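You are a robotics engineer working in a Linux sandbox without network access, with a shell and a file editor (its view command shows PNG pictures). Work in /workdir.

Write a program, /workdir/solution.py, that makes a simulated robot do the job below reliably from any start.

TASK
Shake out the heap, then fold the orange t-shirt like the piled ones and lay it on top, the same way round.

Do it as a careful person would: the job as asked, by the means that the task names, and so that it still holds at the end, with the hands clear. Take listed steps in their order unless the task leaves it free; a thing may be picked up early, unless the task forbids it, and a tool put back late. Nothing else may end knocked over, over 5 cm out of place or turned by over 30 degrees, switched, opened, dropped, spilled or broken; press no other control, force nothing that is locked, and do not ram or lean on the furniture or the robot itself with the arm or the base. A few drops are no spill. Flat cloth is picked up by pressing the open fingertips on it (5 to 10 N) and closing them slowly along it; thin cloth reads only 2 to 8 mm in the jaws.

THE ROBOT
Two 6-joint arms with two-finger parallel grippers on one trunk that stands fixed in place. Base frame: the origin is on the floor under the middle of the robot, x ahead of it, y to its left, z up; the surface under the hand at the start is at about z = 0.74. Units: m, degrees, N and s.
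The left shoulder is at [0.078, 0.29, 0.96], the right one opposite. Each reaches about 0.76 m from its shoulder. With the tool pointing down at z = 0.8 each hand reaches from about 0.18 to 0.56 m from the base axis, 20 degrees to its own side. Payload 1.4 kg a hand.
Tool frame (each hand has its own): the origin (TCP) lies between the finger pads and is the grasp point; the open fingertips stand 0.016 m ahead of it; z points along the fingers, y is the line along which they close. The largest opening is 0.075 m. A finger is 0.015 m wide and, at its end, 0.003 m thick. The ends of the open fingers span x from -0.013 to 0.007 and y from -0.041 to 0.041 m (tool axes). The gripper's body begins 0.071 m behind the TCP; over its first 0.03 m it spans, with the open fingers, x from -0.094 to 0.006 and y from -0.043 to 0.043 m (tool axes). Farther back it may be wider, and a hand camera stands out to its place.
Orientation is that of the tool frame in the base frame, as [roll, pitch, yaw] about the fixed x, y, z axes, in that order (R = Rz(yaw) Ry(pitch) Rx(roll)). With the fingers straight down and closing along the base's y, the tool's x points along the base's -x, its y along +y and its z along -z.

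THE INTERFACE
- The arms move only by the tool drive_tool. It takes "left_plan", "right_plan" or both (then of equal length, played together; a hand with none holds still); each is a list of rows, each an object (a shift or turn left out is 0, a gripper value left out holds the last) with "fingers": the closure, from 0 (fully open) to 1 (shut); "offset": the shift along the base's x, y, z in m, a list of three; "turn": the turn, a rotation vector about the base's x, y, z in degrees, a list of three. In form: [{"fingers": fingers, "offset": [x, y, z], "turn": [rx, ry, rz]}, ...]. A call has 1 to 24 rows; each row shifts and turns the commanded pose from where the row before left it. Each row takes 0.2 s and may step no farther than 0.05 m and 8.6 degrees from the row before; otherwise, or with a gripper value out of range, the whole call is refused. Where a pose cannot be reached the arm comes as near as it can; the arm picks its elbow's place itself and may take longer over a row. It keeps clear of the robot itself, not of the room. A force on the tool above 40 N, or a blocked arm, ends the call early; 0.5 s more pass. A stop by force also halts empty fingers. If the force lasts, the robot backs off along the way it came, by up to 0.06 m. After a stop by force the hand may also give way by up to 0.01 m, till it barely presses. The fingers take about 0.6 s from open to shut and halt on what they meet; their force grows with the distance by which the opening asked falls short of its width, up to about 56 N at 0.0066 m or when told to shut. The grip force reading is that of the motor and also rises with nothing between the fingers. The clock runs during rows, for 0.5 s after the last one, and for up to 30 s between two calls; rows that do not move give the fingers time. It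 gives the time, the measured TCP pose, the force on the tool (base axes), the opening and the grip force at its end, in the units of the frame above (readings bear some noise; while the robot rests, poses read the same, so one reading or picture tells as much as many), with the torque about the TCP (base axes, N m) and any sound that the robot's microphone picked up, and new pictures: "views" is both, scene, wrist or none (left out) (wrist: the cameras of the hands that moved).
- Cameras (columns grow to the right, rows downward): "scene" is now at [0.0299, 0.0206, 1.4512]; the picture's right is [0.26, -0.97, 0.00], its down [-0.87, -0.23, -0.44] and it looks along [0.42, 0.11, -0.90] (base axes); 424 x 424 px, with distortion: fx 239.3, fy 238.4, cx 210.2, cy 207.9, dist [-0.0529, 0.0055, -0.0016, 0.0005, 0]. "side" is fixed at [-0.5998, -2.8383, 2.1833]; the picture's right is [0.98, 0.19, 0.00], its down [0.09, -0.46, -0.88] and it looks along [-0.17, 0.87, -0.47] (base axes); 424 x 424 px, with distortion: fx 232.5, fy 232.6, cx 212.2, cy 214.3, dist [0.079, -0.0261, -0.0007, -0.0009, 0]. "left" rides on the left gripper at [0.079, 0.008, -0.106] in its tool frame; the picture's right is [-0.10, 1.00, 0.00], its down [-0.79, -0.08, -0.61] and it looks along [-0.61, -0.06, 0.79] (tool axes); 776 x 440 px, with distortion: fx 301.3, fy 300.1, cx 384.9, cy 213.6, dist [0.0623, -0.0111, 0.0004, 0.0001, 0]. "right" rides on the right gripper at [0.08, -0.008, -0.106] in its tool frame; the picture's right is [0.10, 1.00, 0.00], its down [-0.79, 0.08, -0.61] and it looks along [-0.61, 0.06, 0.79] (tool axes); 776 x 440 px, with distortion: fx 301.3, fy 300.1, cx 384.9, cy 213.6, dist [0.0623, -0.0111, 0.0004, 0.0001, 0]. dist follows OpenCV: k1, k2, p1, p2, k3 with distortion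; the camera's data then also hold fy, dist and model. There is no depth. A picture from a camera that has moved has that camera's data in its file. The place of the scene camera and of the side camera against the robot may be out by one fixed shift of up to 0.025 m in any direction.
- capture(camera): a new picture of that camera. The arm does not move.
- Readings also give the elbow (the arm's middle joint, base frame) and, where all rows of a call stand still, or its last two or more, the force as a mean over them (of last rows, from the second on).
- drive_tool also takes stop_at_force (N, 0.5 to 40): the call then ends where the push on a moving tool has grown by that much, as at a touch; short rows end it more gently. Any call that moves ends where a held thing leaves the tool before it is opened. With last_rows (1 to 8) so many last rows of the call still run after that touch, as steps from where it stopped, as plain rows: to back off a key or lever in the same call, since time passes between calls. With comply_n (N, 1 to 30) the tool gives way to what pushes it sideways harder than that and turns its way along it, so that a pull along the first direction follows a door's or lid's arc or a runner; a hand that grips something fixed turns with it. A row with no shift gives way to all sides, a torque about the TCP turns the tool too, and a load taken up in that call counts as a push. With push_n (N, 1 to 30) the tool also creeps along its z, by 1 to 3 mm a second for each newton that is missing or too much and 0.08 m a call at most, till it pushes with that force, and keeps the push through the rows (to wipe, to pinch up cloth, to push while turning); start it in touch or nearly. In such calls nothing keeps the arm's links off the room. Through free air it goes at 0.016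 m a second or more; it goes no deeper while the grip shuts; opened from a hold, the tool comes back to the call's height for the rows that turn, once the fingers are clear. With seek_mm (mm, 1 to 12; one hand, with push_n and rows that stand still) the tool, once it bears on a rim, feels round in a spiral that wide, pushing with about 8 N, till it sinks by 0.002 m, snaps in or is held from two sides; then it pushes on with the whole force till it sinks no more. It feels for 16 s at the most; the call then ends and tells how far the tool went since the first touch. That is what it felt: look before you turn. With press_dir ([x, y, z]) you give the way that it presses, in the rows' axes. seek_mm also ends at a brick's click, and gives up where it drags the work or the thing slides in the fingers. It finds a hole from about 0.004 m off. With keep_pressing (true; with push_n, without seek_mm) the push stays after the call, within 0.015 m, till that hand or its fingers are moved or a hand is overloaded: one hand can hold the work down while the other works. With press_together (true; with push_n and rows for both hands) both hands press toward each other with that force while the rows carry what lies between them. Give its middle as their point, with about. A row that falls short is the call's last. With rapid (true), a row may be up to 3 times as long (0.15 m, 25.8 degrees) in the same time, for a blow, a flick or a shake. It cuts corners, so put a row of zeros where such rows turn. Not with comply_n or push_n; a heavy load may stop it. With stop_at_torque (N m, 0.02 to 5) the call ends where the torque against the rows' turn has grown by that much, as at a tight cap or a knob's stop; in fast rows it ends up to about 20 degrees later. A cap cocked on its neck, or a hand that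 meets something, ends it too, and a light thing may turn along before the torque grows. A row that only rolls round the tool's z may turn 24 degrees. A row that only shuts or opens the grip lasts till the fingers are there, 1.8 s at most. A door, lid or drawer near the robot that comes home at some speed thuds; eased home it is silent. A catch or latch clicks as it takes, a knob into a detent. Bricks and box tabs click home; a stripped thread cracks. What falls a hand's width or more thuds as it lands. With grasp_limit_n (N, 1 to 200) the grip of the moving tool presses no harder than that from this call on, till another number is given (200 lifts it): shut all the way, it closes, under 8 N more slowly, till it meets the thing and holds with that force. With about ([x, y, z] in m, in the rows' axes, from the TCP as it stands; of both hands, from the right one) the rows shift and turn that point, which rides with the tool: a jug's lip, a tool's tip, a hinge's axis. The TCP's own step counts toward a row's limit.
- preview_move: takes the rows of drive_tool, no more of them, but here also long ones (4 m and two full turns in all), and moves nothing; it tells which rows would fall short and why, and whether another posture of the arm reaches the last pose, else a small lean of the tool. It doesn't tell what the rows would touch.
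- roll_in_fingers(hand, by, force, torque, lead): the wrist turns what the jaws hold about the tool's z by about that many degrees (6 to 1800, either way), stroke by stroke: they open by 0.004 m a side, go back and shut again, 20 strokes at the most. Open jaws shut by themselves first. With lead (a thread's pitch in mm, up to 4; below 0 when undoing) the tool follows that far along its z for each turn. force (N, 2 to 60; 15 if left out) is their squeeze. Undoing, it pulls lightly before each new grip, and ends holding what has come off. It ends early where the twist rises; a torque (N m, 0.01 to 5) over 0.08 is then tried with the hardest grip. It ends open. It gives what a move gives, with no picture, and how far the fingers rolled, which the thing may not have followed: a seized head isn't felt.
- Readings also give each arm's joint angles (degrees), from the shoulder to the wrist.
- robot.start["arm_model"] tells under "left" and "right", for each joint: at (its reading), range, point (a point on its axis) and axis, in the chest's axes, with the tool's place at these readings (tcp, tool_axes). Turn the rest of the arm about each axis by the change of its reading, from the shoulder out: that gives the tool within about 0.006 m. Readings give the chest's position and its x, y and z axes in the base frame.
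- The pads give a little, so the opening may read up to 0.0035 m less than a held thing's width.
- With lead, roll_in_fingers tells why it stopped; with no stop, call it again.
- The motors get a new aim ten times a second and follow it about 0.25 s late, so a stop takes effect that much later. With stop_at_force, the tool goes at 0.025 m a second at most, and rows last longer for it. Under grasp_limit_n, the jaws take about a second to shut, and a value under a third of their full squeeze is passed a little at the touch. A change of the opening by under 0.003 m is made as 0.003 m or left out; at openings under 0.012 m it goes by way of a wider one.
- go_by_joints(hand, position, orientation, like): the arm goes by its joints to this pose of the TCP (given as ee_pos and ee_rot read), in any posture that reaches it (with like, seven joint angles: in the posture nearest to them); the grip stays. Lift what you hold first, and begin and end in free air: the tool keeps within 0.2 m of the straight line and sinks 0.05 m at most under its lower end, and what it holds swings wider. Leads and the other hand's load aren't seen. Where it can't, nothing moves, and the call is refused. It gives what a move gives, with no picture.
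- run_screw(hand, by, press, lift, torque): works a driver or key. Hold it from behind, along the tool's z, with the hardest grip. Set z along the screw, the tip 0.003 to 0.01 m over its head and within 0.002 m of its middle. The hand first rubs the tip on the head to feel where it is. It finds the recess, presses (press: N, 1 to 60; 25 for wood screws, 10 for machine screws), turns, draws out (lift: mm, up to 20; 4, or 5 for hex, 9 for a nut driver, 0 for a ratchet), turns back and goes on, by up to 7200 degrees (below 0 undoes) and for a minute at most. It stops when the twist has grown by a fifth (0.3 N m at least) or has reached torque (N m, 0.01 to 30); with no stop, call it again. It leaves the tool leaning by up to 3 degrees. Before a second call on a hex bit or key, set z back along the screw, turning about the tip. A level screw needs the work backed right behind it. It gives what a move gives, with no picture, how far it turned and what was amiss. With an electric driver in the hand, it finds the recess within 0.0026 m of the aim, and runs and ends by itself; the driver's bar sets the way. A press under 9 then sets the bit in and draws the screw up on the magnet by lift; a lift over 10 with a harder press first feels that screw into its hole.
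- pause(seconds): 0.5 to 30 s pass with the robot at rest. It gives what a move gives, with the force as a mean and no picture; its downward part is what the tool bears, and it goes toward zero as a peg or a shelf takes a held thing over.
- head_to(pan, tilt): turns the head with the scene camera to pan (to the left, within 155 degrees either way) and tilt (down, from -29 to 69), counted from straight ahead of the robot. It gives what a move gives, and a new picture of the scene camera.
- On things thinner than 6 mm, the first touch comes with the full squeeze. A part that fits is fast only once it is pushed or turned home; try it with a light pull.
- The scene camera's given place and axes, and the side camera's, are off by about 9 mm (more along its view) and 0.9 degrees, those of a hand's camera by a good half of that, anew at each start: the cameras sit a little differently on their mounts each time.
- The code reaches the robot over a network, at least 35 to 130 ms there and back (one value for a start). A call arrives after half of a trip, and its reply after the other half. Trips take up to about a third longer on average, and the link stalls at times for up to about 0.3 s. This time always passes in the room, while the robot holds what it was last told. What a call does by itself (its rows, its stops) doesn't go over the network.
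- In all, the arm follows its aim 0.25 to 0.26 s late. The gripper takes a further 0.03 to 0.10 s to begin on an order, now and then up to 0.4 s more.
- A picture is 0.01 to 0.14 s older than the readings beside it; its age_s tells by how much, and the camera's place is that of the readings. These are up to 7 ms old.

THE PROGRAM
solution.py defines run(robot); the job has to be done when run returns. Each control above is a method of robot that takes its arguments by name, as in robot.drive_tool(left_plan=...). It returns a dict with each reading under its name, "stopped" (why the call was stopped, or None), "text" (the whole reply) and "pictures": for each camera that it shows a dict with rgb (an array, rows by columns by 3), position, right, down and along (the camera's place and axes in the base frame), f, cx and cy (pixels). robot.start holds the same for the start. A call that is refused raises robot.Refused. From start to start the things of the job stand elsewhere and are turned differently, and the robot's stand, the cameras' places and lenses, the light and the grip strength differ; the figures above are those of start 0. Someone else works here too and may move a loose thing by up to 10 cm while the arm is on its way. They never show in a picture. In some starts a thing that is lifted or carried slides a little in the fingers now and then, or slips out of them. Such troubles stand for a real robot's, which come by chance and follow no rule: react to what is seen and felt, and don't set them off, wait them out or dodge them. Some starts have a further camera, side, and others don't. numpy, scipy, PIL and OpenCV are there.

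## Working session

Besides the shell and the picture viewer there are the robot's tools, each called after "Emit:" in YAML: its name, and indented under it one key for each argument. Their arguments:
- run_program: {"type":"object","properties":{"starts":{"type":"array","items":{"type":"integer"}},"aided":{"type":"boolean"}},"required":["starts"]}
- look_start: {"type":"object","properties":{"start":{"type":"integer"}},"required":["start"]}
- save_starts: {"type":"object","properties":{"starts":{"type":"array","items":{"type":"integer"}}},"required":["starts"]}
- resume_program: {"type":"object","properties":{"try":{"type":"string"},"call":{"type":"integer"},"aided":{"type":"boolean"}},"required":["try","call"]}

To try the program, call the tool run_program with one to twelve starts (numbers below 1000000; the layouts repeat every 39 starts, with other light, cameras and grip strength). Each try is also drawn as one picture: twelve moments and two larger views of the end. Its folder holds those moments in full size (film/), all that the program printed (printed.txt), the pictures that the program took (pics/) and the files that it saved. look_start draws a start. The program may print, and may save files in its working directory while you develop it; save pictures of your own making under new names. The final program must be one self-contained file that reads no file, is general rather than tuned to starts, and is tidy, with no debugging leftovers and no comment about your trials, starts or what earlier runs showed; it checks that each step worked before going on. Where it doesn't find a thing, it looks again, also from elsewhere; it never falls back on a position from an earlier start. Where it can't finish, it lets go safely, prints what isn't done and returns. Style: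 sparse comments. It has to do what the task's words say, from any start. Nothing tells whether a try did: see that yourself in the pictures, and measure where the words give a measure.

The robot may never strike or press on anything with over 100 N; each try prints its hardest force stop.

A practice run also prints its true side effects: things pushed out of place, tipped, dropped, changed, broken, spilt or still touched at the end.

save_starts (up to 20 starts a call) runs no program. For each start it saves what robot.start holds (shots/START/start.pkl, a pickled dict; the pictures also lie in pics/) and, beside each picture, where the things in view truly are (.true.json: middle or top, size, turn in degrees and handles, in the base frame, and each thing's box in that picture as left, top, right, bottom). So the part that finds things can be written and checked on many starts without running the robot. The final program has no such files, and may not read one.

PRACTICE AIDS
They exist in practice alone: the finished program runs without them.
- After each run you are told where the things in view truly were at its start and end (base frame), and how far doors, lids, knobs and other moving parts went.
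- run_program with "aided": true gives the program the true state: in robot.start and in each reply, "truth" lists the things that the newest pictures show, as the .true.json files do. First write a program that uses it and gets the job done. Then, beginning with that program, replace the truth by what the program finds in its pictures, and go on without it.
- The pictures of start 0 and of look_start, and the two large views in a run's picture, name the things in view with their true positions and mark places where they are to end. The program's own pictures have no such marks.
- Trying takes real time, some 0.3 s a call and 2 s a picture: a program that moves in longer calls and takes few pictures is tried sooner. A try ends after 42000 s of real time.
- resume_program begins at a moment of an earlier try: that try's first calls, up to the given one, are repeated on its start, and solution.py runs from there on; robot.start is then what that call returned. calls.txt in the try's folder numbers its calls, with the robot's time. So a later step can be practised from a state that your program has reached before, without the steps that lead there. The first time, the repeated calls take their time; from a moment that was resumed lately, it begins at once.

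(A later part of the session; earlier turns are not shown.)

```bash
cd /workdir/dev; cat p4_job.py; cat mk.sh; cat dbg.py; cat v.py
```

```text
# ---------------------------------------------------------------- the job

FLOOR = TABLE + .002
GAZES = ((-8, 62), (-22, 58), (8, 58))
TRAY_HALF_WIDTH = .115
P = dict(height=.132, dip=0, hem_open=.036, hem_end=-10, hem_in=.03, lay_angle=-25, shake=1, waist=-.039, side=.085, near=.028, far=.088,
         turn=-.07, end=.058)


def abreast(frame, z, half, lean):
    """Hands side by side, closing across the shirt."""
    return {hand: (frame(0, SIDE[hand] * half, z), facing(frame.angle, lean)) for hand in HANDS}


def opposed(frame, z, pitch=0, twist=0):
    """Hands at the shirt's two sides, closing along it."""
    both = turn([0, 0, frame.angle]) @ turn([0, -pitch, 0])
    return {'left': (frame(0, .11, z), both @ facing(twist - 90, 15)),
            'right': (frame(0, -.11, z), both @ facing(90, 20))}


def in_line(frame, z, half, leans, tilts=(0, 0)):
    """The right hand ahead of the left one, closing across the shirt."""
    return {hand: (frame(-SIDE[hand] * half, 0, z), facing(frame.angle, lean, tilt))
            for hand, lean, tilt in zip(HANDS, leans, tilts)}


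def laying(place, half):
    """The way over the pile: to the right, which lays one side down, and back over it."""
    back, end, h, dip = P['turn'], P['end'], P['height'], P['dip']
    return [shifted(in_line(place.moved(0, across), PILE_TOP + height, half, (25, lean), (-tilt, 10)),
                    {'left': UP * dip / 2, 'right': -UP * dip / 2})
            for across, height, tilt, lean, dip in (
                (.03, .262, 60, 20, 0), (-.03, .187, 60, 20, 0), (back, h, 60, 15, dip),
                (back + (end - back) * .4, h - .015, 55, 10, dip), (back + (end - back) * .75, .07, 50, 5, 0),
                (end, .017, 45, 5, 0))]


def berth(pile):
    """The nearest place for the tray at which both hands can work over it."""
    heading = pile.angle + 90 - np.clip(pile.angle + 100 * (.42 - pile.x), 0, 17)
    for shift in np.arange(0, .17, .02):
        place = Frame(*(pile(0, 0) + unit(heading) * shift)[:2], pile.angle)
        if all(compromise(wish, pile=place)[1] < (23 if shift else 26) ** 2
               for wish in laying(place.moved(-.012, -.01), .054)):
            break
    return place


class Job:
    def __init__(self, robot):
        self.robot, self.arms = robot, Arms(robot)
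        self.gaze, self.camera_shift, self.camera_turn = None, np.zeros(3), np.eye(3)
        self.scene = self.shirt = self.pile = None

    def view(self, reading):
        view = View(reading['pictures']['scene'])
        view.position, view.axes = view.position + self.camera_shift, view.axes @ self.camera_turn
        return view

    def see(self, scene):
        self.scene, self.shirt, self.pile = scene, Shirt(scene), find_pile(scene)
        return self.pile is not None and self.shirt.area > .005

    def look(self):
        self.arms.park()
        for gaze in GAZES:
            reading = (self.robot.capture(camera='scene') if gaze == self.gaze
                       else self.robot.head_to(pan=gaze[0], tilt=gaze[1]))
            self.gaze = gaze
            if self.see(self.view(reading)):
                return
        raise Failed('the shirt and the pile are not both in sight')

    def calibrate(self):
        """Sets the head's camera right by what the hands' cameras see from close by."""
        arms, scene, shirt = self.arms, self.scene, self.shirt.spread()
        arms.travel(arrange({'left': (shirt(-.02, 0, .79), facing(shirt.angle, -10)),
                             'right': (self.pile(0, 0, .83), facing(self.pile.angle, -10))}),
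                    rest=1, views='wrist')
        views = [(hand_view(arms.reading['pictures'][hand], *arms.pose(hand), arms.reading[hand + '_finger_gap']),
                  arms.pose(hand)[0], vec(.004, .004, .004, 3, 3, 3)) for hand in HANDS]
        rough = scene.moved(np.r_[offset_between(scene, views[0][0], ORANGE, TABLE + .005), 0, 0, 0], scene.position)
        self.see(rough)
        cameras, _ = adjust([(rough, rough.position, vec(.02, .02, .02, .7, .7, .7))] + views,
                            [(ORANGE, FLAT_EDGES, self.shirt.spread()), (TEAL, PILE_EDGES, self.pile)],
                            (.025, .02, .012, .008, .006))
        self.camera_shift = cameras[0].position - scene.position
        self.camera_turn = scene.axes.T @ cameras[0].axes
        self.see(cameras[0])
        arms.go(arrange(shifted(arms.aim, UP * .07)))

    def carry(self, *wishes, **options):
        self.arms.carry(*[arrange(wish, pile=self.pile) for wish in wishes], **options)

    def take(self, wish, opening=.045):
        poses = arrange(wish, level=True, pile=self.pile)
        self.arms.travel(arrange(shifted(parted(poses, .025), UP * .1), pile=self.pile))
        for _ in range(3):
            if self.arms.pinch(poses, opening):
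                return poses
            self.arms.let_go()
        raise Failed('the fingers got no hold of the shirt')

    def shake_out(self, shirt):
        """Lifts the shirt by its hem, shakes it and draws it out flat on the table."""
        grip = shirt.moved(HEM + P['hem_in'])
        place = Frame(.3, max(.16, self.pile.y + .46), P['lay_angle'])
        held = self.take(opposed(grip, FLOOR), opening=P['hem_open'])
        self.carry(shifted(held, UP * .08 + shirt.axes[0] * .01), opposed(grip.moved(.15), 1, 25),
                   opposed(place.moved(.35), 1.14, 45, 10), speed=.2)
        high = arrange(opposed(place.moved(.35), 1.16, 45, 10))
        low = shifted(high, -UP * .045)
        self.arms.play([high, low] * 3 + [low] * 2, rapid=True)
        self.carry(*[opposed(place.moved(along), TABLE + height, pitch, 10) for along, height, pitch in (
            (.41, .35, 55), (.38, .3, 50), (.31, .24, 45), (.22, .16, 40), (.12, .07, 25),
            (P['hem_in'], .016, P['hem_end']))], speed=.15)
        self.arms.let_go()
        return place.moved(-HEM)

    def halve(self, shirt, pile):
        """Lifts the shirt at its waist and lays it down doubled, the chest on top."""
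        grip = shirt.moved(P['waist'])
        place = Frame(.425, max(.03, pile.y + .29), -65)
        held = self.take(opposed(grip, FLOOR))
        self.carry(shifted(held, UP * .08), opposed(grip, .96),
                   *[opposed(grip.toward(place.moved(.13), share), .955, 10 * share, 25 * share)
                     for share in (.25, .5, .75, 1)], rest=1)
        self.carry(*[opposed(place.moved(along), z, pitch, 25) for along, z, pitch in (
            (.1, .89, 10), (0, .865, 15), (-.06, .81, 25), (-.09, .757, 30))], speed=.13)
        self.arms.let_go()
        return place.moved(-.04)

    def push_tray(self, goal):
        """Slides the tray sideways to the goal with the open fingertips of the right hand."""
        arms, pile = self.arms, self.pile
        way = goal(0, 0) - pile(0, 0)
        across = way @ pile.axes[1]
        rim = pile(0, 0) - way * (TRAY_HALF_WIDTH + .007) / abs(across)
        attitude = facing(pile.angle - 90 * np.sign(across), -20)

        def pushed(distance, z):
            return arrange({'right': (rim + way * distance / abs(across) + UP * z, attitude)}, True, pile)

        arms.travel(pushed(-.025, .87), openings=[.075])
        arms.go(pushed(-.025, .775))
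        arms.press(pushed(-.025, FLOOR), force=4)
        z = arms.pose('right')[0][2] + .005
        arms.go(pushed(-.025, z + .02), pushed(-.025, z), speed=.08, rest=1)
        z += z - arms.pose('right')[0][2]
        arms.go(*[pushed(distance, z) for distance in np.linspace(-.02, abs(across) + .005, 4)], speed=.05)
        arms.go(pushed(abs(across) - .02, z + .005), pushed(abs(across) - .04, .9), speed=.15)

    def stack(self, shirt, fold):
        """Lifts the doubled shirt along one side and lays it on the pile so that both sides go under."""
        near, far = fold + P['near'], P['far']
        half = (far - near) / 2
        grip = shirt.moved((near + far) / 2, P['side'])
        place = self.pile.moved((near + far - fold - COLLAR) / 2)
        held = self.take(in_line(grip, FLOOR + .004, half, (35, -25)))
        half += .003
        hanging, over = grip.moved(0, -.1), place.moved(0, .13)
        self.carry(shifted(held, UP * .08 - shirt.axes[1] * .01), in_line(grip.moved(0, -.06), .95, half, (35, -20)),
                   in_line(hanging, 1.07, half, (40, -15), (-10, 10)))
        self.carry(*[in_line(hanging.toward(over, share), 1.09, half, (40 - 15 * share, 35 * share - 15),
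                             (-10 - 50 * share, 10)) for share in (.2, .4, .6, .8, 1)], rest=1)
        self.carry(*laying(place, half)[:3], speed=.13)
        self.carry(*laying(place, half)[3:], speed=.11)
        self.arms.let_go()

    def do(self):
        self.look()
        self.calibrate()
        if P['shake']:
            self.shake_out(self.shirt.spread())
            self.look()
        home, place = self.pile, berth(self.pile)
        self.halve(self.shirt.spread(), place)
        self.look()
        far = np.linalg.norm(place(0, 0) - home(0, 0)) > .01
        if far:
            self.push_tray(place)
            self.look()
        self.stack(*self.shirt.halved()[:2])
        if far:
            self.arms.park()
            self.push_tray(home)
        self.arms.park()


def run(robot):
    Job(robot).do()
#!/bin/bash
cd /workdir; cat dev/p1_base.py dev/p2_arm.py dev/p3_see.py dev/p4_job.py > solution.py
[ "$1" = final ] || cat dev/dbg.py $@ >> solution.py
python3 -m py_compile solution.py && wc -l solution.py


# ================================================================ development only
import os, time, traceback, pickle
START = int(os.getcwd().split('start')[-1].split('_')[0]) if 'start' in os.getcwd() else 0
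LOG = open('log.txt', 'w')
def log(*a): print(*a, file=LOG, flush=True)
def truth_frames(T):
    o = [t for t in T if 'orange' in t['name']]; p = [t for t in T if 'teal' in t['name']]
    return (o[0] if o else None), (Frame(*p[0]['centre'][:2], p[0]['yaw'] + 90) if p else None)
def fs(f): return 'None' if f is None else '(%.3f %.3f %.1f)' % (f.x, f.y, f.angle)
class Spy:
    def __init__(s, robot): s.robot = robot; s.start = robot.start; s.Refused = robot.Refused; s.t0 = time.time(); s.job = None; s.n = 0; s.T = robot.start.get('truth')
    def __getattr__(s, name):
        def call(**k):
            fr = [f.name for f in traceback.extract_stack()[:-1] if f.name not in ('<module>', 'run', 'run0', 'play', 'go', '<listcomp>', 'see')]
            fr = fr[fr.index('do') + 1:] if 'do' in fr else fr[-3:]
            tag = '>'.join(fr)
            if name == 'drive_tool' and 'views' not in k:
                for key, v in SPY_VIEWS.items():
                    if tag.startswith(key[0]) and key[1] in tag: k['views'] = v
            r = getattr(s.robot, name)(**k); s.n += 1
            line = '%03d %-28s t=%.0f/%.0f' % (s.n, tag, r.get('time', 0), time.time() - s.t0)
            if name == 'drive_tool':
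                for h in HANDS:
                    if h + '_plan' in k:
                        R = Rotation.from_euler('xyz', r[h + '_ee_rot'], degrees=True).as_matrix(); p = np.array(r[h + '_ee_pos']) + TIP * R[:, 2]
                        line += ' | %s %s e%s F%s g%.4f' % (h[0], p.round(3), ((p - s.job.arms.aim[h][0]) * 1e3).round().astype(int), np.round(r.get(h + '_mean force', r[h + '_force'])).astype(int), r[h + '_finger_gap'])
            log(line)
            if r.get('stopped') or 'short by' in r.get('text', ''):
                t = [l for l in r['text'].split('\n') if 'short by' in l or 'stopped in' in l]; log('   !!', t); print('!!', s.n, tag, str(t)[:160])
            if r.get('truth') and r.get('pictures'):
                s.T = r['truth']; o, p = truth_frames(s.T)
                if o: log('      T', 'c',  o['centre'], 'top', o['top_z'], 'open', o['lies_open'], 'neck', o['neck'], 'own', o['own_corners'], 'pile', fs(p), 'corners', o['corners'])
            return r
        return call
SPY_VIEWS = {('shake_out', 'carry'): 'scene', ('halve', 'carry'): 'scene', ('stack', 'carry'): 'both', ('stack', 'take>pinch'): 'wrist', ('shake_out', 'let_go'): 'wrist'}
see0 = Job.see
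def see(self, scene):
    ok = see0(self, scene); pickle.dump(scene, open('see%03d.pkl' % self.robot.n, 'wb'), protocol=4) if 0 else np.savez_compressed('see%03d.npz' % self.robot.n, rgb=(scene.rgb - 3).round().clip(0, 255).astype(np.uint8), position=scene.position, axes=scene.axes, focal=scene.focal, centre=scene.centre, lens=scene.lens); sh = self.shirt; sp = sh.spread(); hv = sh.halved() if sp is None else None
    msg = 'see: pile %s area %.4f' % (fs(self.pile), sh.area)
    if sp: msg += ' spread %s ov %.3f hem %s' % (fs(sp), overlap(sh.mask, drawn(SHIRT, sp)), [round(float(sh.reach(sp, a, -1)), 3) for a in (.1, 0, -.1)])
    if hv: msg += ' halved %s fold %.3f slope %.2f hemtips %s' % (fs(hv[0]), hv[1], hv[2], [round(float(sh.reach(hv[0], a, 1)), 3) for a in (.125, -.125)])
    if self.robot.T:
        o, p = truth_frames(self.robot.T); f = sp or (hv and hv[0])
        if p and self.pile: msg += ' | pile err %s %.1f' % ((p.local(self.pile(0, 0))[:2] * 1e3).round(), self.pile.angle - p.angle)
        if o and f: msg += ' neck %s open %.2f top %.3f hem %s' % ((f.local(np.array(o['neck']))[:2] * 1e3).round(), o['lies_open'], o['top_z'], (f.local(np.array(o['own_corners'][:2]))[:, :2] * 1e3).round().tolist())
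    log('   ', msg)
    return ok
Job.see = see
init0 = Job.__init__
def init(self, robot): init0(self, robot); robot.job = self
Job.__init__ = init
run0 = run
def closeup(spy):
    job = spy.job; p = job.pile
    if spy.T: p = truth_frames(spy.T)[1] or p
    job.arms.travel(arrange({'right': (p(-.05, 0, .92), facing(p.angle, -5))}), views='wrist', openings=[.075])
    job.arms.travel(arrange({'right': (p(-.12, 0, .87), facing(p.angle, 25))}), views='wrist')
    job.arms.park(views='scene')
    pickle.dump((job.camera_shift, job.camera_turn), open('cam.pkl', 'wb'))
    o, p = truth_frames(spy.T or [])
    if o and p: print('END c', (p.local(np.array(o['centre']))[:2] * 1e3).round(), 'top', o['top_z'], 'neck', (p.local(np.array(o['neck']))[:2] * 1e3).round())
def run(robot):
    spy = Spy(robot)
    if 'VARIANTS' in globals(): P.update(VARIANTS[START // 39 % len(VARIANTS)])
    try: run0(spy)
    except Failed as e: print('FAILED', e); return
    closeup(spy)
VARIANTS = [{}, dict(height=.118, turn=-.072), dict(height=.118, turn=-.072, dip=.016), dict(height=.104, turn=-.075)]
```

```bash
cd /workdir; ls; ls runs | tail -30; cat dev/cl.py; cat dev/ev.py; cat dev/sv.py; cat dev/seq.py
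```

```text
__pycache__
dev
m.png
m1.png
pics
runs
shots
solution.py
start0
top.png
017_start4
017_start5
017_start7
017_start9
018_start1
018_start14
018_start19
018_start4
018_start5
018_start8
019_start14
019_start19
019_start44
019_start5
019_start53
019_start58
019_start79
019_start86
020_start122
020_start125
020_start136
020_start19
020_start44
020_start47
020_start5
020_start58
020_start8
020_start83
020_start86
020_start97
import sys,glob,cv2,numpy as np
# cl.py cols dirs : end close-ups
ims=[]; cols=int(sys.argv[1])
for d in sys.argv[2:]:
    fs=sorted(glob.glob(d+'/pics/*_right.png'))
    a=cv2.imread(fs[-2])[10:290,235:535][::-1,::-1].copy(); b=cv2.imread(fs[-1])[60:330,190:600][::-1,::-1]; b=cv2.resize(b,(300,198),interpolation=cv2.INTER_AREA)
    cv2.putText(a,d.split('start')[-1],(2,14),0,.5,(0,255,255),1); ims.append(np.vstack([a,b]))
while len(ims)%cols: ims.append(ims[0]*0)
cv2.imwrite('/workdir/m.png',np.vstack([np.hstack(ims[i:i+cols]) for i in range(0,len(ims),cols)]))
# ev.py dirs : calibrated end views in the pile frame
import sys,glob,re,pickle,json
sys.path.insert(0,'/workdir/dev'); from sv import *
import vis
ims=[]
for d in sys.argv[1:]:
    sh,tw=pickle.load(open(d+'/cam.pkl','rb')); v=View(vis.load(sorted(glob.glob(d+'/pics/*_scene.png'))[-1])); v.position=v.position+sh; v.axes=v.axes@tw
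    fr=Frame(*map(float,re.findall(r'pile \(([^)]*)\)',''.join(l for l in open(d+'/log.txt') if ' T c' in l))[-1].split()))
    im=rect(v,fr,.825,(-.14,.14),(-.14,.14),.0008)
    for e,c in ((0,(0,255,255)),(.025,(255,0,255))):
        cv2.rectangle(im,(int((.14-.0815-e)/.0008),int((.14-.089-e)/.0008)),(int((.14+.0815+e)/.0008),int((.14+.089+e)/.0008)),c,1)
    cv2.putText(im,d.split('start')[-1],(2,12),0,.45,(255,255,0),1); ims.append(im)
sheet(ims,4 if len(ims)>6 else 3)
# sv.py mode idx cols dirs : calibrated top views; mode t (table) or p (pile)
import sys,glob,re
exec(''.join(open(f'/workdir/dev/{n}.py').read() for n in('p1_base','p2_arm','p3_see')))
def load(f):
    d=np.load(f); v=View.__new__(View)
    for k in d: setattr(v,k,d[k])
    v.rgb=v.rgb.astype(np.float32)+3; return v
def rect(v,fr,z,a,b,s):
    A,B=np.meshgrid(np.arange(a[1],a[0],-s),np.arange(b[1],b[0],-s),indexing='ij')
    px=v.project(fr.world(np.stack([A,B,A*0+z],-1))).astype(np.float32)
    return np.ascontiguousarray(cv2.remap(v.rgb,px,None,cv2.INTER_CUBIC).clip(0,255).astype(np.uint8))
def sheet(ims,cols):
    while len(ims)%cols: ims.append(ims[0]*0)
    cv2.imwrite('/workdir/m.png',np.vstack([np.hstack(ims[i:i+cols]) for i in range(0,len(ims),cols)])[:,:,::-1])
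if __name__=='__main__':
    mode=sys.argv[1]; idx=eval(sys.argv[2]+','); ims=[]
    for d in sys.argv[4:]:
        fs=sorted(glob.glob(d+'/see*.npz'))
        for i in idx:
            f=fs[min(i,len(fs)-1)]; v=load(f)
            im=rect(v,Frame(0,0,0),.746,(.2,.7),(-.16,.38),.0015)
            cv2.putText(im,d.split('start')[-1]+':'+f[-7:-4],(2,12),0,.45,(255,255,0),1); ims.append(im)
    sheet(ims,int(sys.argv[3]))
import sys,glob,cv2,numpy as np
# seq.py cam idx,idx,.. x0,y0,x1,y1 scale dirs
cam=sys.argv[1]; idx=eval(sys.argv[2]+','); x0,y0,x1,y1=eval(sys.argv[3]); sc=float(sys.argv[4]); rows=[]
for d in sys.argv[5:]:
    fs=sorted(glob.glob(d+f'/pics/*_{cam}.png')); r=[]
    for i in idx:
        f=fs[max(min(i,len(fs)-1),-len(fs))]; im=cv2.resize(cv2.imread(f)[y0:y1,x0:x1],None,fx=sc,fy=sc,interpolation=cv2.INTER_CUBIC if sc>1 else cv2.INTER_AREA)
        cv2.putText(im,d.split('start')[-1]+':'+f.split('/')[-1][:3],(2,12),0,.4,(0,255,255),1); r.append(im)
    rows.append(np.hstack(r))
cv2.imwrite('/workdir/m.png',np.vstack(rows))
```

```bash
cd /workdir; cat runs/020_start86/log.txt | cut -c1-330; ls runs/020_start86 runs/020_start86/pics
```

```text
001 look>park>travel             t=4/3 | l [0.25 0.52 0.96] e[0 0 0] F[2 2 1] g0.0749 | r [ 0.198 -0.582  0.976] e[-2 -2 -4] F[-1  3 -3] g0.0749
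002 look                         t=5/4
      T c [0.479, 0.204, 0.742] top 0.749 open 1.0 neck [0.639, 0.223, 0.742] own [[0.283, 0.315, 0.742], [0.315, 0.048, 0.744], [0.592, 0.007, 0.743], [0.541, 0.422, 0.743]] pile None corners [[0.283, 0.315, 0.742], [0.315, 0.048, 0.744], [0.592, 0.007, 0.743], [0.541, 0.422, 0.743]]
    see: pile (0.389 -0.199 -6.0) area 0.0993 spread (0.502 0.211 6.9) ov 0.950 hem [-0.217, -0.217, -0.217] neck [138.  -4.] open 1.00 top 0.749 hem [[-205.0, 130.0], [-205.0, -139.0]]
003 calibrate>travel             t=8/9 | l [0.485 0.207 0.793] e[ 3 -1  3] F[-6  1  0] g0.0749 | r [ 0.387 -0.198  0.833] e[-1  1  3] F[-1  0  1] g0.0749
      T c [0.479, 0.204, 0.742] top 0.749 open 1.0 neck [0.639, 0.223, 0.742] own [[0.283, 0.315, 0.742], [0.315, 0.048, 0.744], [0.592, 0.007, 0.743], [0.541, 0.422, 0.743]] pile (0.404 -0.201 -6.0) corners [[0.283, 0.315, 0.742], [0.315, 0.048, 0.744], [0.592, 0.007, 0.743], [0.541, 0.422, 0.743]]
    see: pile (0.409 -0.205 -6.0) area 0.0993 spread (0.522 0.205 6.9) ov 0.950 hem [-0.217, -0.217, -0.217] | pile err [ 5. -3.] -0.0 neck [119.   4.] open 1.00 top 0.749 hem [[-224.0, 138.0], [-224.0, -131.0]]
    see: pile (0.401 -0.205 -6.1) area 0.1012 spread (0.515 0.208 7.0) ov 0.965 hem [-0.218, -0.218, -0.218] | pile err [-2. -4.] -0.1 neck [124.   0.] open 1.00 top 0.749 hem [[-218.0, 135.0], [-218.0, -134.0]]
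004 calibrate                    t=10/11 | l [0.485 0.21  0.859] e[ 3  2 -1] F[ 8 -2  0] g0.0749 | r [ 0.386 -0.199  0.892] e[-3  0 -8] F[ 0  0 -1] g0.0749
005 shake_out>take>travel        t=14/14 | l [0.311 0.319 0.841] e[-1  0 -1] F[ 3 -2  0] g0.0749 | r [0.346 0.05  0.845] e[ 2 -1  3] F[-1 -1  0] g0.0749
006 shake_out>take>pinch         t=15/15 | l [0.318 0.295 0.78 ] e[3 1 3] F[0 2 3] g0.0360 | r [0.341 0.073 0.783] e[ 0 -2  6] F[-1 -2  2] g0.0360
007 shake_out>take>pinch>press   t=17/51 | l [0.31  0.295 0.745] e[5 0 8] F[-3  0 11] g0.0356 | r [0.336 0.067 0.746] e[ 5  6 24] F[ 1  1 11] g0.0360
008 shake_out>take>pinch         t=24/277 | l [0.316 0.295 0.744] e[11  1  8] F[-1  0  8] g0.0029 | r [0.337 0.071 0.745] e[ 6 10 24] F[-4 -4  9] g0.0029
009 shake_out>carry>carry        t=28/371 | l [0.664 0.208 1.139] e[ 0  2 -1] F[-10   2  -6] g0.0029 | r [0.569 0.011 1.133] e[-1  4 -7] F[7 6 5] g0.0025
      T c [0.628, 0.094, 0.983] top 1.149 open 0.22 neck [0.627, 0.075, 0.823] own [[0.666, 0.234, 1.111], [0.555, 0.004, 1.122], [0.563, -0.039, 0.888], [0.697, 0.22, 0.862]] pile (0.404 -0.201 -6.0) corners [[0.553, -0.033, 0.899], [0.618, -0.059, 0.893], [0.736, 0.196, 0.868], [0.658, 0.233, 1.123]]
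010 shake_out                    t=30/416 | l [0.665 0.207 1.104] e[  1   1 -11] F[ 6 -1  2] g0.0029 | r [0.571 0.008 1.104] e[  0   1 -11] F[3 3 1] g0.0025
011 shake_out>carry>carry        t=35/526 | l [0.379 0.341 0.758] e[5 0 2] F[-1  1  1] g0.0025 | r [0.283 0.144 0.762] e[3 1 6] F[-4 -5  1] g0.0025
      T c [0.46, 0.18, 0.746] top 0.77 open 0.91 neck [0.6, 0.106, 0.742] own [[0.377, 0.364, 0.753], [0.262, 0.138, 0.751], [0.443, 0.02, 0.741], [0.591, 0.29, 0.741]] pile (0.404 -0.201 -6.0) corners [[0.262, 0.138, 0.751], [0.486, -0.007, 0.754], [0.627, 0.276, 0.753], [0.377, 0.364, 0.753]]
012 shake_out>let_go             t=36/542 | l [0.379 0.342 0.758] e[5 0 2] F[-1  0  0] g0.0295 | r [0.282 0.142 0.76 ] e[2 0 4] F[-3 -5  1] g0.0302
      T c [0.46, 0.18, 0.745] top 0.77 open 0.93 neck [0.6, 0.106, 0.742] own [[0.371, 0.369, 0.742], [0.261, 0.136, 0.743], [0.443, 0.02, 0.741], [0.591, 0.29, 0.741]] pile (0.404 -0.201 -6.0) corners [[0.261, 0.136, 0.743], [0.497, -0.003, 0.755], [0.627, 0.276, 0.753], [0.371, 0.369, 0.742]]
013 shake_out>let_go             t=38/551 | l [0.389 0.366 0.855] e[-2 -1 -5] F[ 0 -1 -3] g0.0295 | r [0.271 0.108 0.854] e[ 1  2 -4] F[3 6 0] g0.0302
      T c [0.46, 0.18, 0.745] top 0.77 open 0.93 neck [0.6, 0.106, 0.742] own [[0.371, 0.369, 0.742], [0.261, 0.136, 0.743], [0.443, 0.02, 0.741], [0.591, 0.29, 0.741]] pile (0.404 -0.201 -6.0) corners [[0.261, 0.136, 0.743], [0.497, -0.003, 0.755], [0.627, 0.276, 0.753], [0.371, 0.369, 0.742]]
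014 look>park>travel             t=43/555 | l [0.253 0.523 0.958] e[ 3  3 -2] F[2 2 2] g0.0295 | r [ 0.202 -0.577  0.974] e[ 2  3 -6] F[-1  4 -3] g0.0302
015 look                         t=0/555
      T c [0.46, 0.18, 0.745] top 0.77 open 0.93 neck [0.6, 0.106, 0.742] own [[0.371, 0.369, 0.742], [0.261, 0.136, 0.743], [0.443, 0.02, 0.741], [0.591, 0.29, 0.741]] pile None corners [[0.261, 0.136, 0.743], [0.497, -0.003, 0.755], [0.627, 0.276, 0.753], [0.371, 0.369, 0.742]]
    see: pile (0.402 -0.205 -5.3) area 0.0892 spread (0.489 0.161 -30.6) ov 0.853 hem [-0.206, -0.196, -0.188] neck [124.   9.] open 0.93 top 0.770 hem [[-207.0, 119.0], [-183.0, -138.0]]
016 halve>take>travel            t=48/561 | l [0.525 0.3   0.845] e[1 3 3] F[-6  0  0] g0.0295 | r [0.383 0.063 0.843] e[-3 -2  1] F[-2 -1  0] g0.0302
017 halve>take>pinch             t=49/562 | l [0.516 0.279 0.782] e[5 3 5] F[1 1 2] g0.0446 | r [0.397 0.085 0.78 ] e[-2 -2  3] F[-6 -7  1] g0.0454
018 halve>take>pinch>press       t=51/586 | l [0.507 0.28  0.744] e[ 9  3 20] F[-1  0  8] g0.0443 | r [0.393 0.081 0.745] e[ 7 10 28] F[-4 -5  9] g0.0454
019 halve>take>pinch             t=54/639 | l [0.513 0.277 0.743] e[14  0 19] F[-1  1  6] g0.0040 | r [0.395 0.086 0.745] e[ 9 15 28] F[-2  1  8] g0.0036
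020 halve>carry>carry            t=58/711 | l [0.577 0.012 0.961] e[-2 -1  6] F[ 2 -1  1] g0.0036 | r [ 0.377 -0.077  0.952] e[-3  3 -3] F[2 1 1] g0.0032
      T c [0.475, -0.023, 0.883] top 0.967 open 0.2 neck [0.489, -0.031, 0.794] own [[0.571, 0.056, 0.794], [0.349, -0.025, 0.814], [0.333, -0.071, 0.847], [0.59, 0.038, 0.848]] pile (0.404 -0.201 -6.0) corners [[0.323, -0.064, 0.864], [0.349, -0.112, 0.841], [0.631, 0.019, 0.855], [0.571, 0.056, 0.814]]
021 halve>carry>carry            t=62/758 | l [0.488 0.212 0.76 ] e[ 1 -1  3] F[ 4 -1  0] g0.0036 | r [0.287 0.12  0.755] e[-1  1 -2] F[2 6 0] g0.0032
      T c [0.412, 0.115, 0.748] top 0.768 open 0.5 neck [0.461, 0.033, 0.746] own [[0.555, 0.093, 0.742], [0.322, 0.004, 0.746], [0.285, 0.045, 0.741], [0.551, 0.139, 0.743]] pile (0.404 -0.201 -6.0) corners [[0.268, 0.121, 0.741], [0.29, 0.008, 0.758], [0.578, 0.161, 0.753], [0.495, 0.235, 0.752]]
022 halve>let_go                 t=63/770 | l [0.488 0.211 0.76 ] e[ 1 -1  3] F[-1  0  1] g0.0295 | r [0.286 0.12  0.755] e[-1  1 -2] F[1 2 0] g0.0302
023 halve>let_go                 t=65/783 | l [0.5   0.237 0.853] e[-3  1 -6] F[ 0  0 -2] g0.0295 | r [0.256 0.103 0.855] e[ 0  1 -6] F[ 1  2 -2] g0.0302
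024 look>park>travel             t=70/786 | l [0.251 0.523 0.956] e[ 1  3 -4] F[ 1  2 -1] g0.0295 | r [ 0.198 -0.579  0.977] e[-2  1 -3] F[1 3 0] g0.0302
025 look                         t=0/786
      T c [0.412, 0.115, 0.747] top 0.768 open 0.52 neck [0.461, 0.033, 0.743] own [[0.555, 0.093, 0.742], [0.322, 0.004, 0.745], [0.285, 0.045, 0.741], [0.551, 0.138, 0.743]] pile None corners [[0.265, 0.124, 0.76], [0.291, 0.006, 0.753], [0.579, 0.16, 0.752], [0.494, 0.237, 0.753]]
    see: pile (0.401 -0.205 -5.5) area 0.0492 halved (0.398 0.144 -63.2) fold -0.047 slope 0.05 hemtips [0.101, 0.095] neck [127.   6.] open 0.52 top 0.768 hem [[116.0, 117.0], [91.0, -131.0]]
026 stack>take>travel            t=75/790 | l [0.454 0.224 0.849] e[0 3 3] F[-3  0  1] g0.0295 | r [0.52  0.079 0.851] e[-5 -2  5] F[-6 -3  0] g0.0302
027 stack>take>pinch             t=76/792 | l [0.468 0.2   0.787] e[2 2 6] F[-1  0  0] g0.0446 | r [0.512 0.101 0.784] e[-2 -3  3] F[5 3 0] g0.0454
      T c [0.412, 0.115, 0.747] top 0.768 open 0.52 neck [0.461, 0.033, 0.743] own [[0.555, 0.093, 0.742], [0.322, 0.004, 0.745], [0.285, 0.045, 0.741], [0.551, 0.138, 0.743]] pile (0.404 -0.201 -6.0) corners [[0.265, 0.124, 0.76], [0.291, 0.006, 0.753], [0.579, 0.16, 0.752], [0.494, 0.237, 0.753]]
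028 stack>take>pinch>press       t=78/813 | l [0.462 0.203 0.75 ] e[16 -3 23] F[-5  1 11] g0.0446 | r [0.512 0.101 0.747] e[11 15 42] F[ 0 -1  8] g0.0454
      T c [0.415, 0.117, 0.747] top 0.768 open 0.52 neck [0.466, 0.039, 0.742] own [[0.559, 0.1, 0.742], [0.323, 0.001, 0.748], [0.286, 0.045, 0.741], [0.554, 0.143, 0.743]] pile (0.404 -0.201 -6.0) corners [[0.269, 0.124, 0.761], [0.308, 0.003, 0.755], [0.582, 0.165, 0.752], [0.498, 0.237, 0.746]]
029 stack>take>pinch             t=80/848 | l [0.469 0.201 0.749] e[22 -4 23] F[-2  2  9] g0.0050 | r [0.513 0.105 0.747] e[12 18 43] F[-10  -4   8] g0.0068
      T c [0.427, 0.122, 0.747] top 0.766 open 0.48 neck [0.484, 0.047, 0.742] own [[0.542, 0.095, 0.743], [0.34, 0.007, 0.748], [0.288, 0.048, 0.741], [0.554, 0.145, 0.742]] pile (0.404 -0.201 -6.0) corners [[0.265, 0.086, 0.753], [0.34, 0.007, 0.748], [0.576, 0.168, 0.747], [0.482, 0.229, 0.752]]
030 stack>carry>carry            t=84/893 | l [0.375 0.157 1.063] e[ 0  0 -7] F[3 0 0] g0.0043 | r [0.426 0.057 1.06 ] e[  0   1 -10] F[-2 -2 -4] g0.0050
      T c [0.396, 0.102, 0.975] top 1.078 open 0.13 neck [0.437, 0.014, 1.014] own [[0.446, 0.048, 1.025], [0.441, 0.047, 0.861], [0.395, 0.057, 0.803], [0.424, 0.134, 0.958]] pile (0.404 -0.201 -6.0) corners [[0.33, 0.133, 0.886], [0.437, -0.005, 0.97], [0.448, 0.048, 1.034], [0.387, 0.187, 1.045]]
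031 stack>carry>carry            t=87/942 | l [ 0.349 -0.066  1.086] e[ 4  3 -4] F[ 3 -1  0] g0.0040 | r [ 0.456 -0.079  1.085] e[-2  1 -5] F[ 0 -1 -1] g0.0047
      T c [0.425, -0.081, 1.009] top 1.126 open 0.13 neck [0.498, -0.089, 1.077] own [[0.49, -0.077, 1.075], [0.508, -0.065, 0.916], [0.488, -0.074, 0.858], [0.43, -0.061, 0.971]] pile (0.404 -0.201 -6.0) corners [[0.34, -0.048, 1.046], [0.347, -0.087, 1.012], [0.525, -0.082, 1.038], [0.504, -0.055, 0.916]]
032 stack>carry>carry            t=91/987 | l [ 0.327 -0.265  0.93 ] e[1 6 0] F[-2  5  0] g0.0040 | r [ 0.436 -0.279  0.919] e[-3  2  5] F[1 1 3] g0.0047
      T c [0.404, -0.271, 0.859] top 0.952 open 0.18 neck [0.484, -0.296, 0.903] own [[0.47, -0.283, 0.899], [0.486, -0.232, 0.815], [0.478, -0.204, 0.809], [0.408, -0.242, 0.824]] pile (0.404 -0.201 -6.0) corners [[0.319, -0.24, 0.888], [0.319, -0.293, 0.843], [0.506, -0.312, 0.863], [0.472, -0.195, 0.808]]
033 stack>carry>carry            t=94/1027 | l [ 0.342 -0.147  0.833] e[ 3 -5 12] F[1 0 3] g0.0040 | r [ 0.451 -0.15   0.828] e[1 2 7] F[0 0 2] g0.0047
      T c [0.411, -0.202, 0.819] top 0.859 open 0.29 neck [0.502, -0.189, 0.823] own [[0.483, -0.163, 0.808], [0.485, -0.232, 0.808], [0.479, -0.204, 0.805], [0.413, -0.211, 0.818]] pile (0.404 -0.201 -6.0) corners [[0.327, -0.238, 0.835], [0.49, -0.3, 0.815], [0.496, -0.162, 0.844], [0.337, -0.128, 0.81]]
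034 stack>let_go                 t=95/1037 | l [ 0.341 -0.145  0.83 ] e[ 3 -4  9] F[ 0 -1  1] g0.0299 | r [ 0.452 -0.15   0.828] e[1 2 7] F[1 0 2] g0.0295
035 stack>let_go                 t=97/1051 | l [ 0.302 -0.108  0.906] e[ 0  1 -5] F[ 1 -2 -3] g0.0299 | r [ 0.468 -0.162  0.93 ] e[-2  4  2] F[-8 -1 -2] g0.0295
036 park>travel                  t=100/1053 | l [0.249 0.521 0.952] e[-1  1 -8] F[ 2  1 -2] g0.0299 | r [ 0.204 -0.583  0.978] e[ 4 -3 -2] F[ 3 -6  2] g0.0295
037 _run_code>closeup>travel     t=103/1055 | r [ 0.356 -0.198  0.927] e[ 1 -2  7] F[ 2 -1  2] g0.0749
      T c [0.411, -0.203, 0.819] top 0.841 open 0.3 neck [0.501, -0.192, 0.806] own [[0.481, -0.165, 0.805], [0.485, -0.232, 0.808], [0.479, -0.204, 0.806], [0.413, -0.212, 0.817]] pile (0.404 -0.201 -6.0) corners [[0.331, -0.25, 0.83], [0.49, -0.301, 0.813], [0.507, -0.16, 0.836], [0.342, -0.121, 0.824]]
038 _run_code>closeup>travel     t=104/1057 | r [ 0.285 -0.187  0.871] e[1 1 1] F[3 1 1] g0.0749
      T c [0.411, -0.203, 0.819] top 0.841 open 0.3 neck [0.501, -0.192, 0.806] own [[0.481, -0.165, 0.805], [0.485, -0.232, 0.808], [0.479, -0.204, 0.806], [0.413, -0.212, 0.817]] pile (0.404 -0.201 -6.0) corners [[0.331, -0.25, 0.83], [0.49, -0.301, 0.813], [0.507, -0.16, 0.836], [0.342, -0.121, 0.824]]
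039 closeup>park>travel          t=107/1059 | l [0.249 0.521 0.952] e[-1  1 -8] F[ 1  1 -1] g0.0299 | r [ 0.201 -0.578  0.979] e[ 1  2 -1] F[-3  5 -3] g0.0749
      T c [0.411, -0.203, 0.819] top 0.841 open 0.3 neck [0.501, -0.192, 0.806] own [[0.481, -0.165, 0.805], [0.485, -0.232, 0.808], [0.479, -0.204, 0.806], [0.413, -0.212, 0.817]] pile None corners [[0.331, -0.25, 0.83], [0.49, -0.301, 0.813], [0.507, -0.16, 0.836], [0.342, -0.121, 0.824]]
runs/020_start86:
calls.txt
cam.pkl
film
film.png
log.txt
pics
printed.txt
see002.npz
see003.npz
see015.npz
see025.npz
solution.py

runs/020_start86/pics:
000_left.json
000_left.png
000_right.json
000_right.png
000_scene.json
000_scene.png
000_side.json
000_side.png
002_scene.json
002_scene.png
003_left.json
003_left.png
003_right.json
003_right.png
012_scene.json
012_scene.png
014_scene.json
014_scene.png
015_left.json
015_left.png
015_right.json
015_right.png
016_left.json
016_left.png
016_right.json
016_right.png
019_scene.json
019_scene.png
026_scene.json
026_scene.png
027_scene.json
027_scene.png
032_scene.json
032_scene.png
035_left.json
035_left.png
035_right.json
035_right.png
036_left.json
036_left.png
036_right.json
036_right.png
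037_left.json
037_left.png
037_right.json
037_right.png
039_left.json
039_left.png
039_right.json
039_right.png
039_scene.json
039_scene.png
040_left.json
040_left.png
040_right.json
040_right.png
040_scene.json
040_scene.png
041_left.json
041_left.png
041_right.json
041_right.png
041_scene.json
041_scene.png
042_left.json
042_left.png
042_right.json
042_right.png
042_scene.json
042_scene.png
047_right.json
047_right.png
048_right.json
048_right.png
049_scene.json
049_scene.png
```

```bash
cd /workdir; python3 dev/cl.py 5 runs/020_start{5,44,83,122,19,58,136,47,86,125}; python3 -c "
import cv2; print(cv2.imread('m.png').shape)"
```

```text
(956, 1500, 3)
```

View /workdir/m.png

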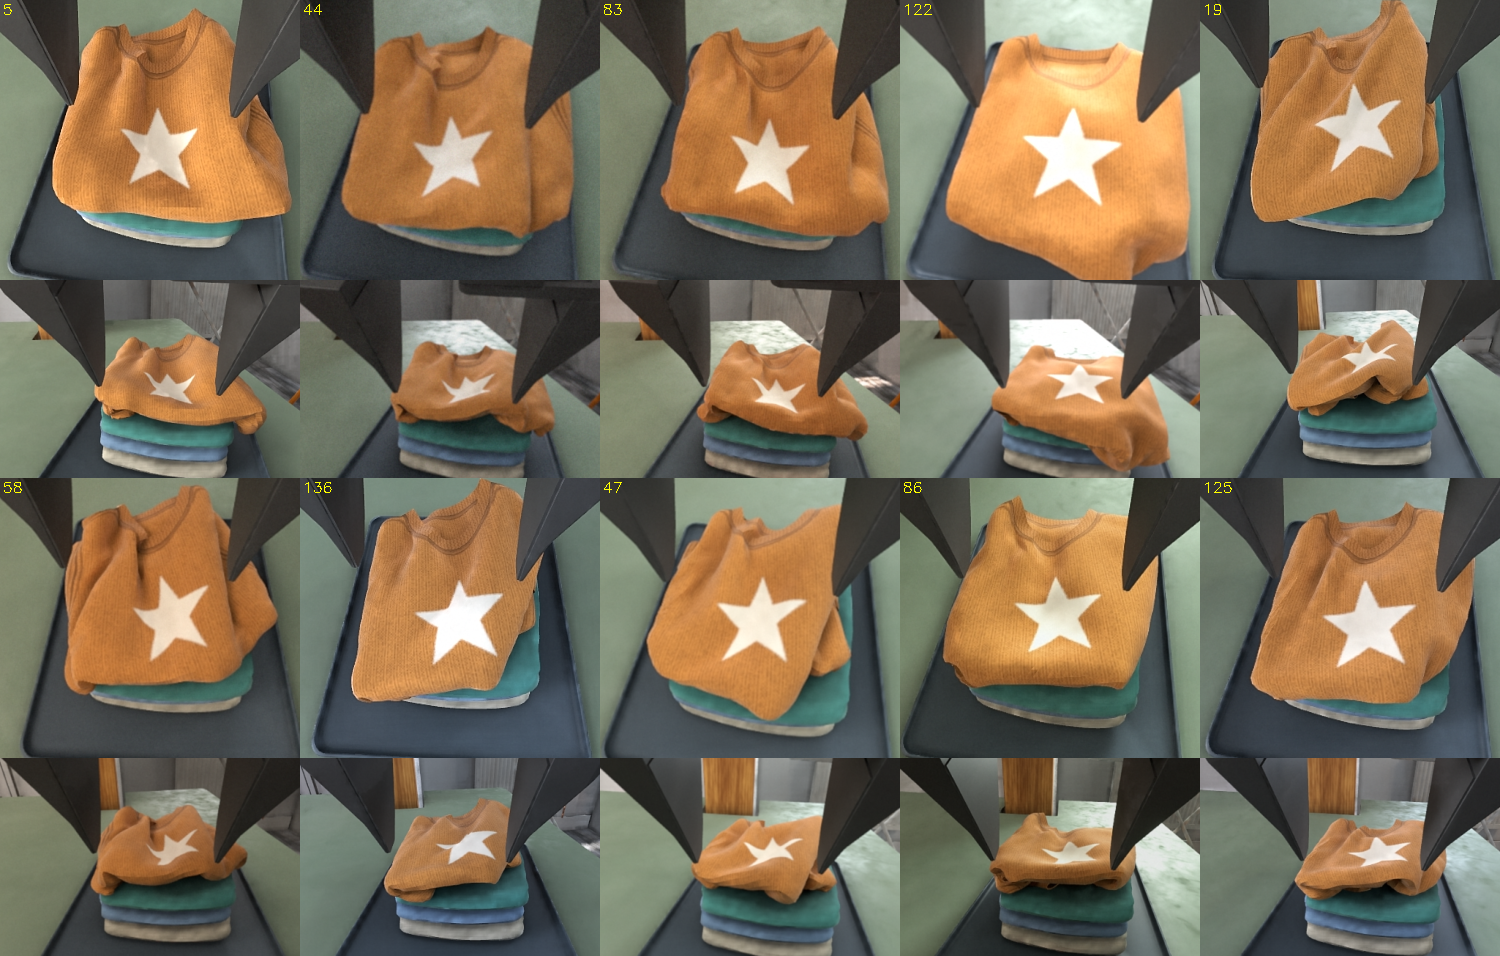

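```bash
cd /workdir; ls -lt dev | head -70; ls runs | sed 's/_start.*//' | sort | uniq -c
```

```text
total 200
-rw-r--r-- 1 agent agent   569 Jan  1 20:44 cl.py
-rw-r--r-- 1 agent agent  9292 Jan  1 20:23 p4_job.py
-rw-r--r-- 1 agent agent  3289 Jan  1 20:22 dry.py
-rw-r--r-- 1 agent agent 11516 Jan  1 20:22 p2_arm.py
-rw-r--r-- 1 agent agent   119 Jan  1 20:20 v.py
-rw-r--r-- 1 agent agent  4833 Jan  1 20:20 dbg.py
-rw-r--r-- 1 agent agent   811 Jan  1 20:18 ev.py
-rw-r--r-- 1 agent agent  1994 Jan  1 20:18 p1_base.py
-rw-r--r-- 1 agent agent  1205 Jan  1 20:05 sv.py
-rwxr-xr-x 1 agent agent   214 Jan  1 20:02 pk.sh
-rwxr-xr-x 1 agent agent   208 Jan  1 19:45 mk.sh
-rw-r--r-- 1 agent agent 10705 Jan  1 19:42 p3_see.py
-rw-r--r-- 1 agent agent  4447 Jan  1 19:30 wfit.py
-rw-r--r-- 1 agent agent  2566 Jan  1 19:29 tpl.py
-rw-r--r-- 1 agent agent  2969 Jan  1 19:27 e13.py
-rw-r--r-- 1 agent agent  2496 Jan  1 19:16 e12.py
-rw-r--r-- 1 agent agent  8215 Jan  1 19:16 lib2.py
-rw-r--r-- 1 agent agent  3265 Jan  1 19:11 e11.py
-rw-r--r-- 1 agent agent  3146 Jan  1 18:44 e10.py
-rw-r--r-- 1 agent agent   630 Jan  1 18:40 seq.py
-rw-r--r-- 1 agent agent  3589 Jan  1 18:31 e9.py
-rw-r--r-- 1 agent agent   574 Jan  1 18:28 tops.py
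-rw-r--r-- 1 agent agent  2778 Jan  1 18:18 e8.py
-rw-r--r-- 1 agent agent  2561 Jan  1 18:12 e7.py
-rw-r--r-- 1 agent agent   952 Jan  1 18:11 fitc2.py
-rw-r--r-- 1 agent agent   900 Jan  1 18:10 fitc.py
-rw-r--r-- 1 agent agent  1360 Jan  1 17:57 e6.py
-rw-r--r-- 1 agent agent  2231 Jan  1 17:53 e5.py
-rw-r--r-- 1 agent agent  7990 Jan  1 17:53 lib1.py
-rw-r--r-- 1 agent agent   615 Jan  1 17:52 sm.py
-rw-r--r-- 1 agent agent  3112 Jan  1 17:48 e4.py
-rw-r--r-- 1 agent agent  1292 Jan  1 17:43 e3.py
-rw-r--r-- 1 agent agent  1546 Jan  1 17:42 vis.py
-rw-r--r-- 1 agent agent   697 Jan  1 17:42 fitk.py
-rw-r--r-- 1 agent agent   735 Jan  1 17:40 e2.py
-rw-r--r-- 1 agent agent  1230 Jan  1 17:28 e1.py
-rw-r--r-- 1 agent agent  2388 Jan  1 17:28 lib0.py
-rw-r--r-- 1 agent agent   566 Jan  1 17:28 mont.py
-rw-r--r-- 1 agent agent  2170 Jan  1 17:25 kin.py
      1 002
      1 003
      1 004
      1 005
      4 006
      1 007
      3 008
      3 009
      2 010
      4 011
      4 012
      6 013
      6 014
      7 015
      6 016
      8 017
      6 018
      8 019
     12 020
```

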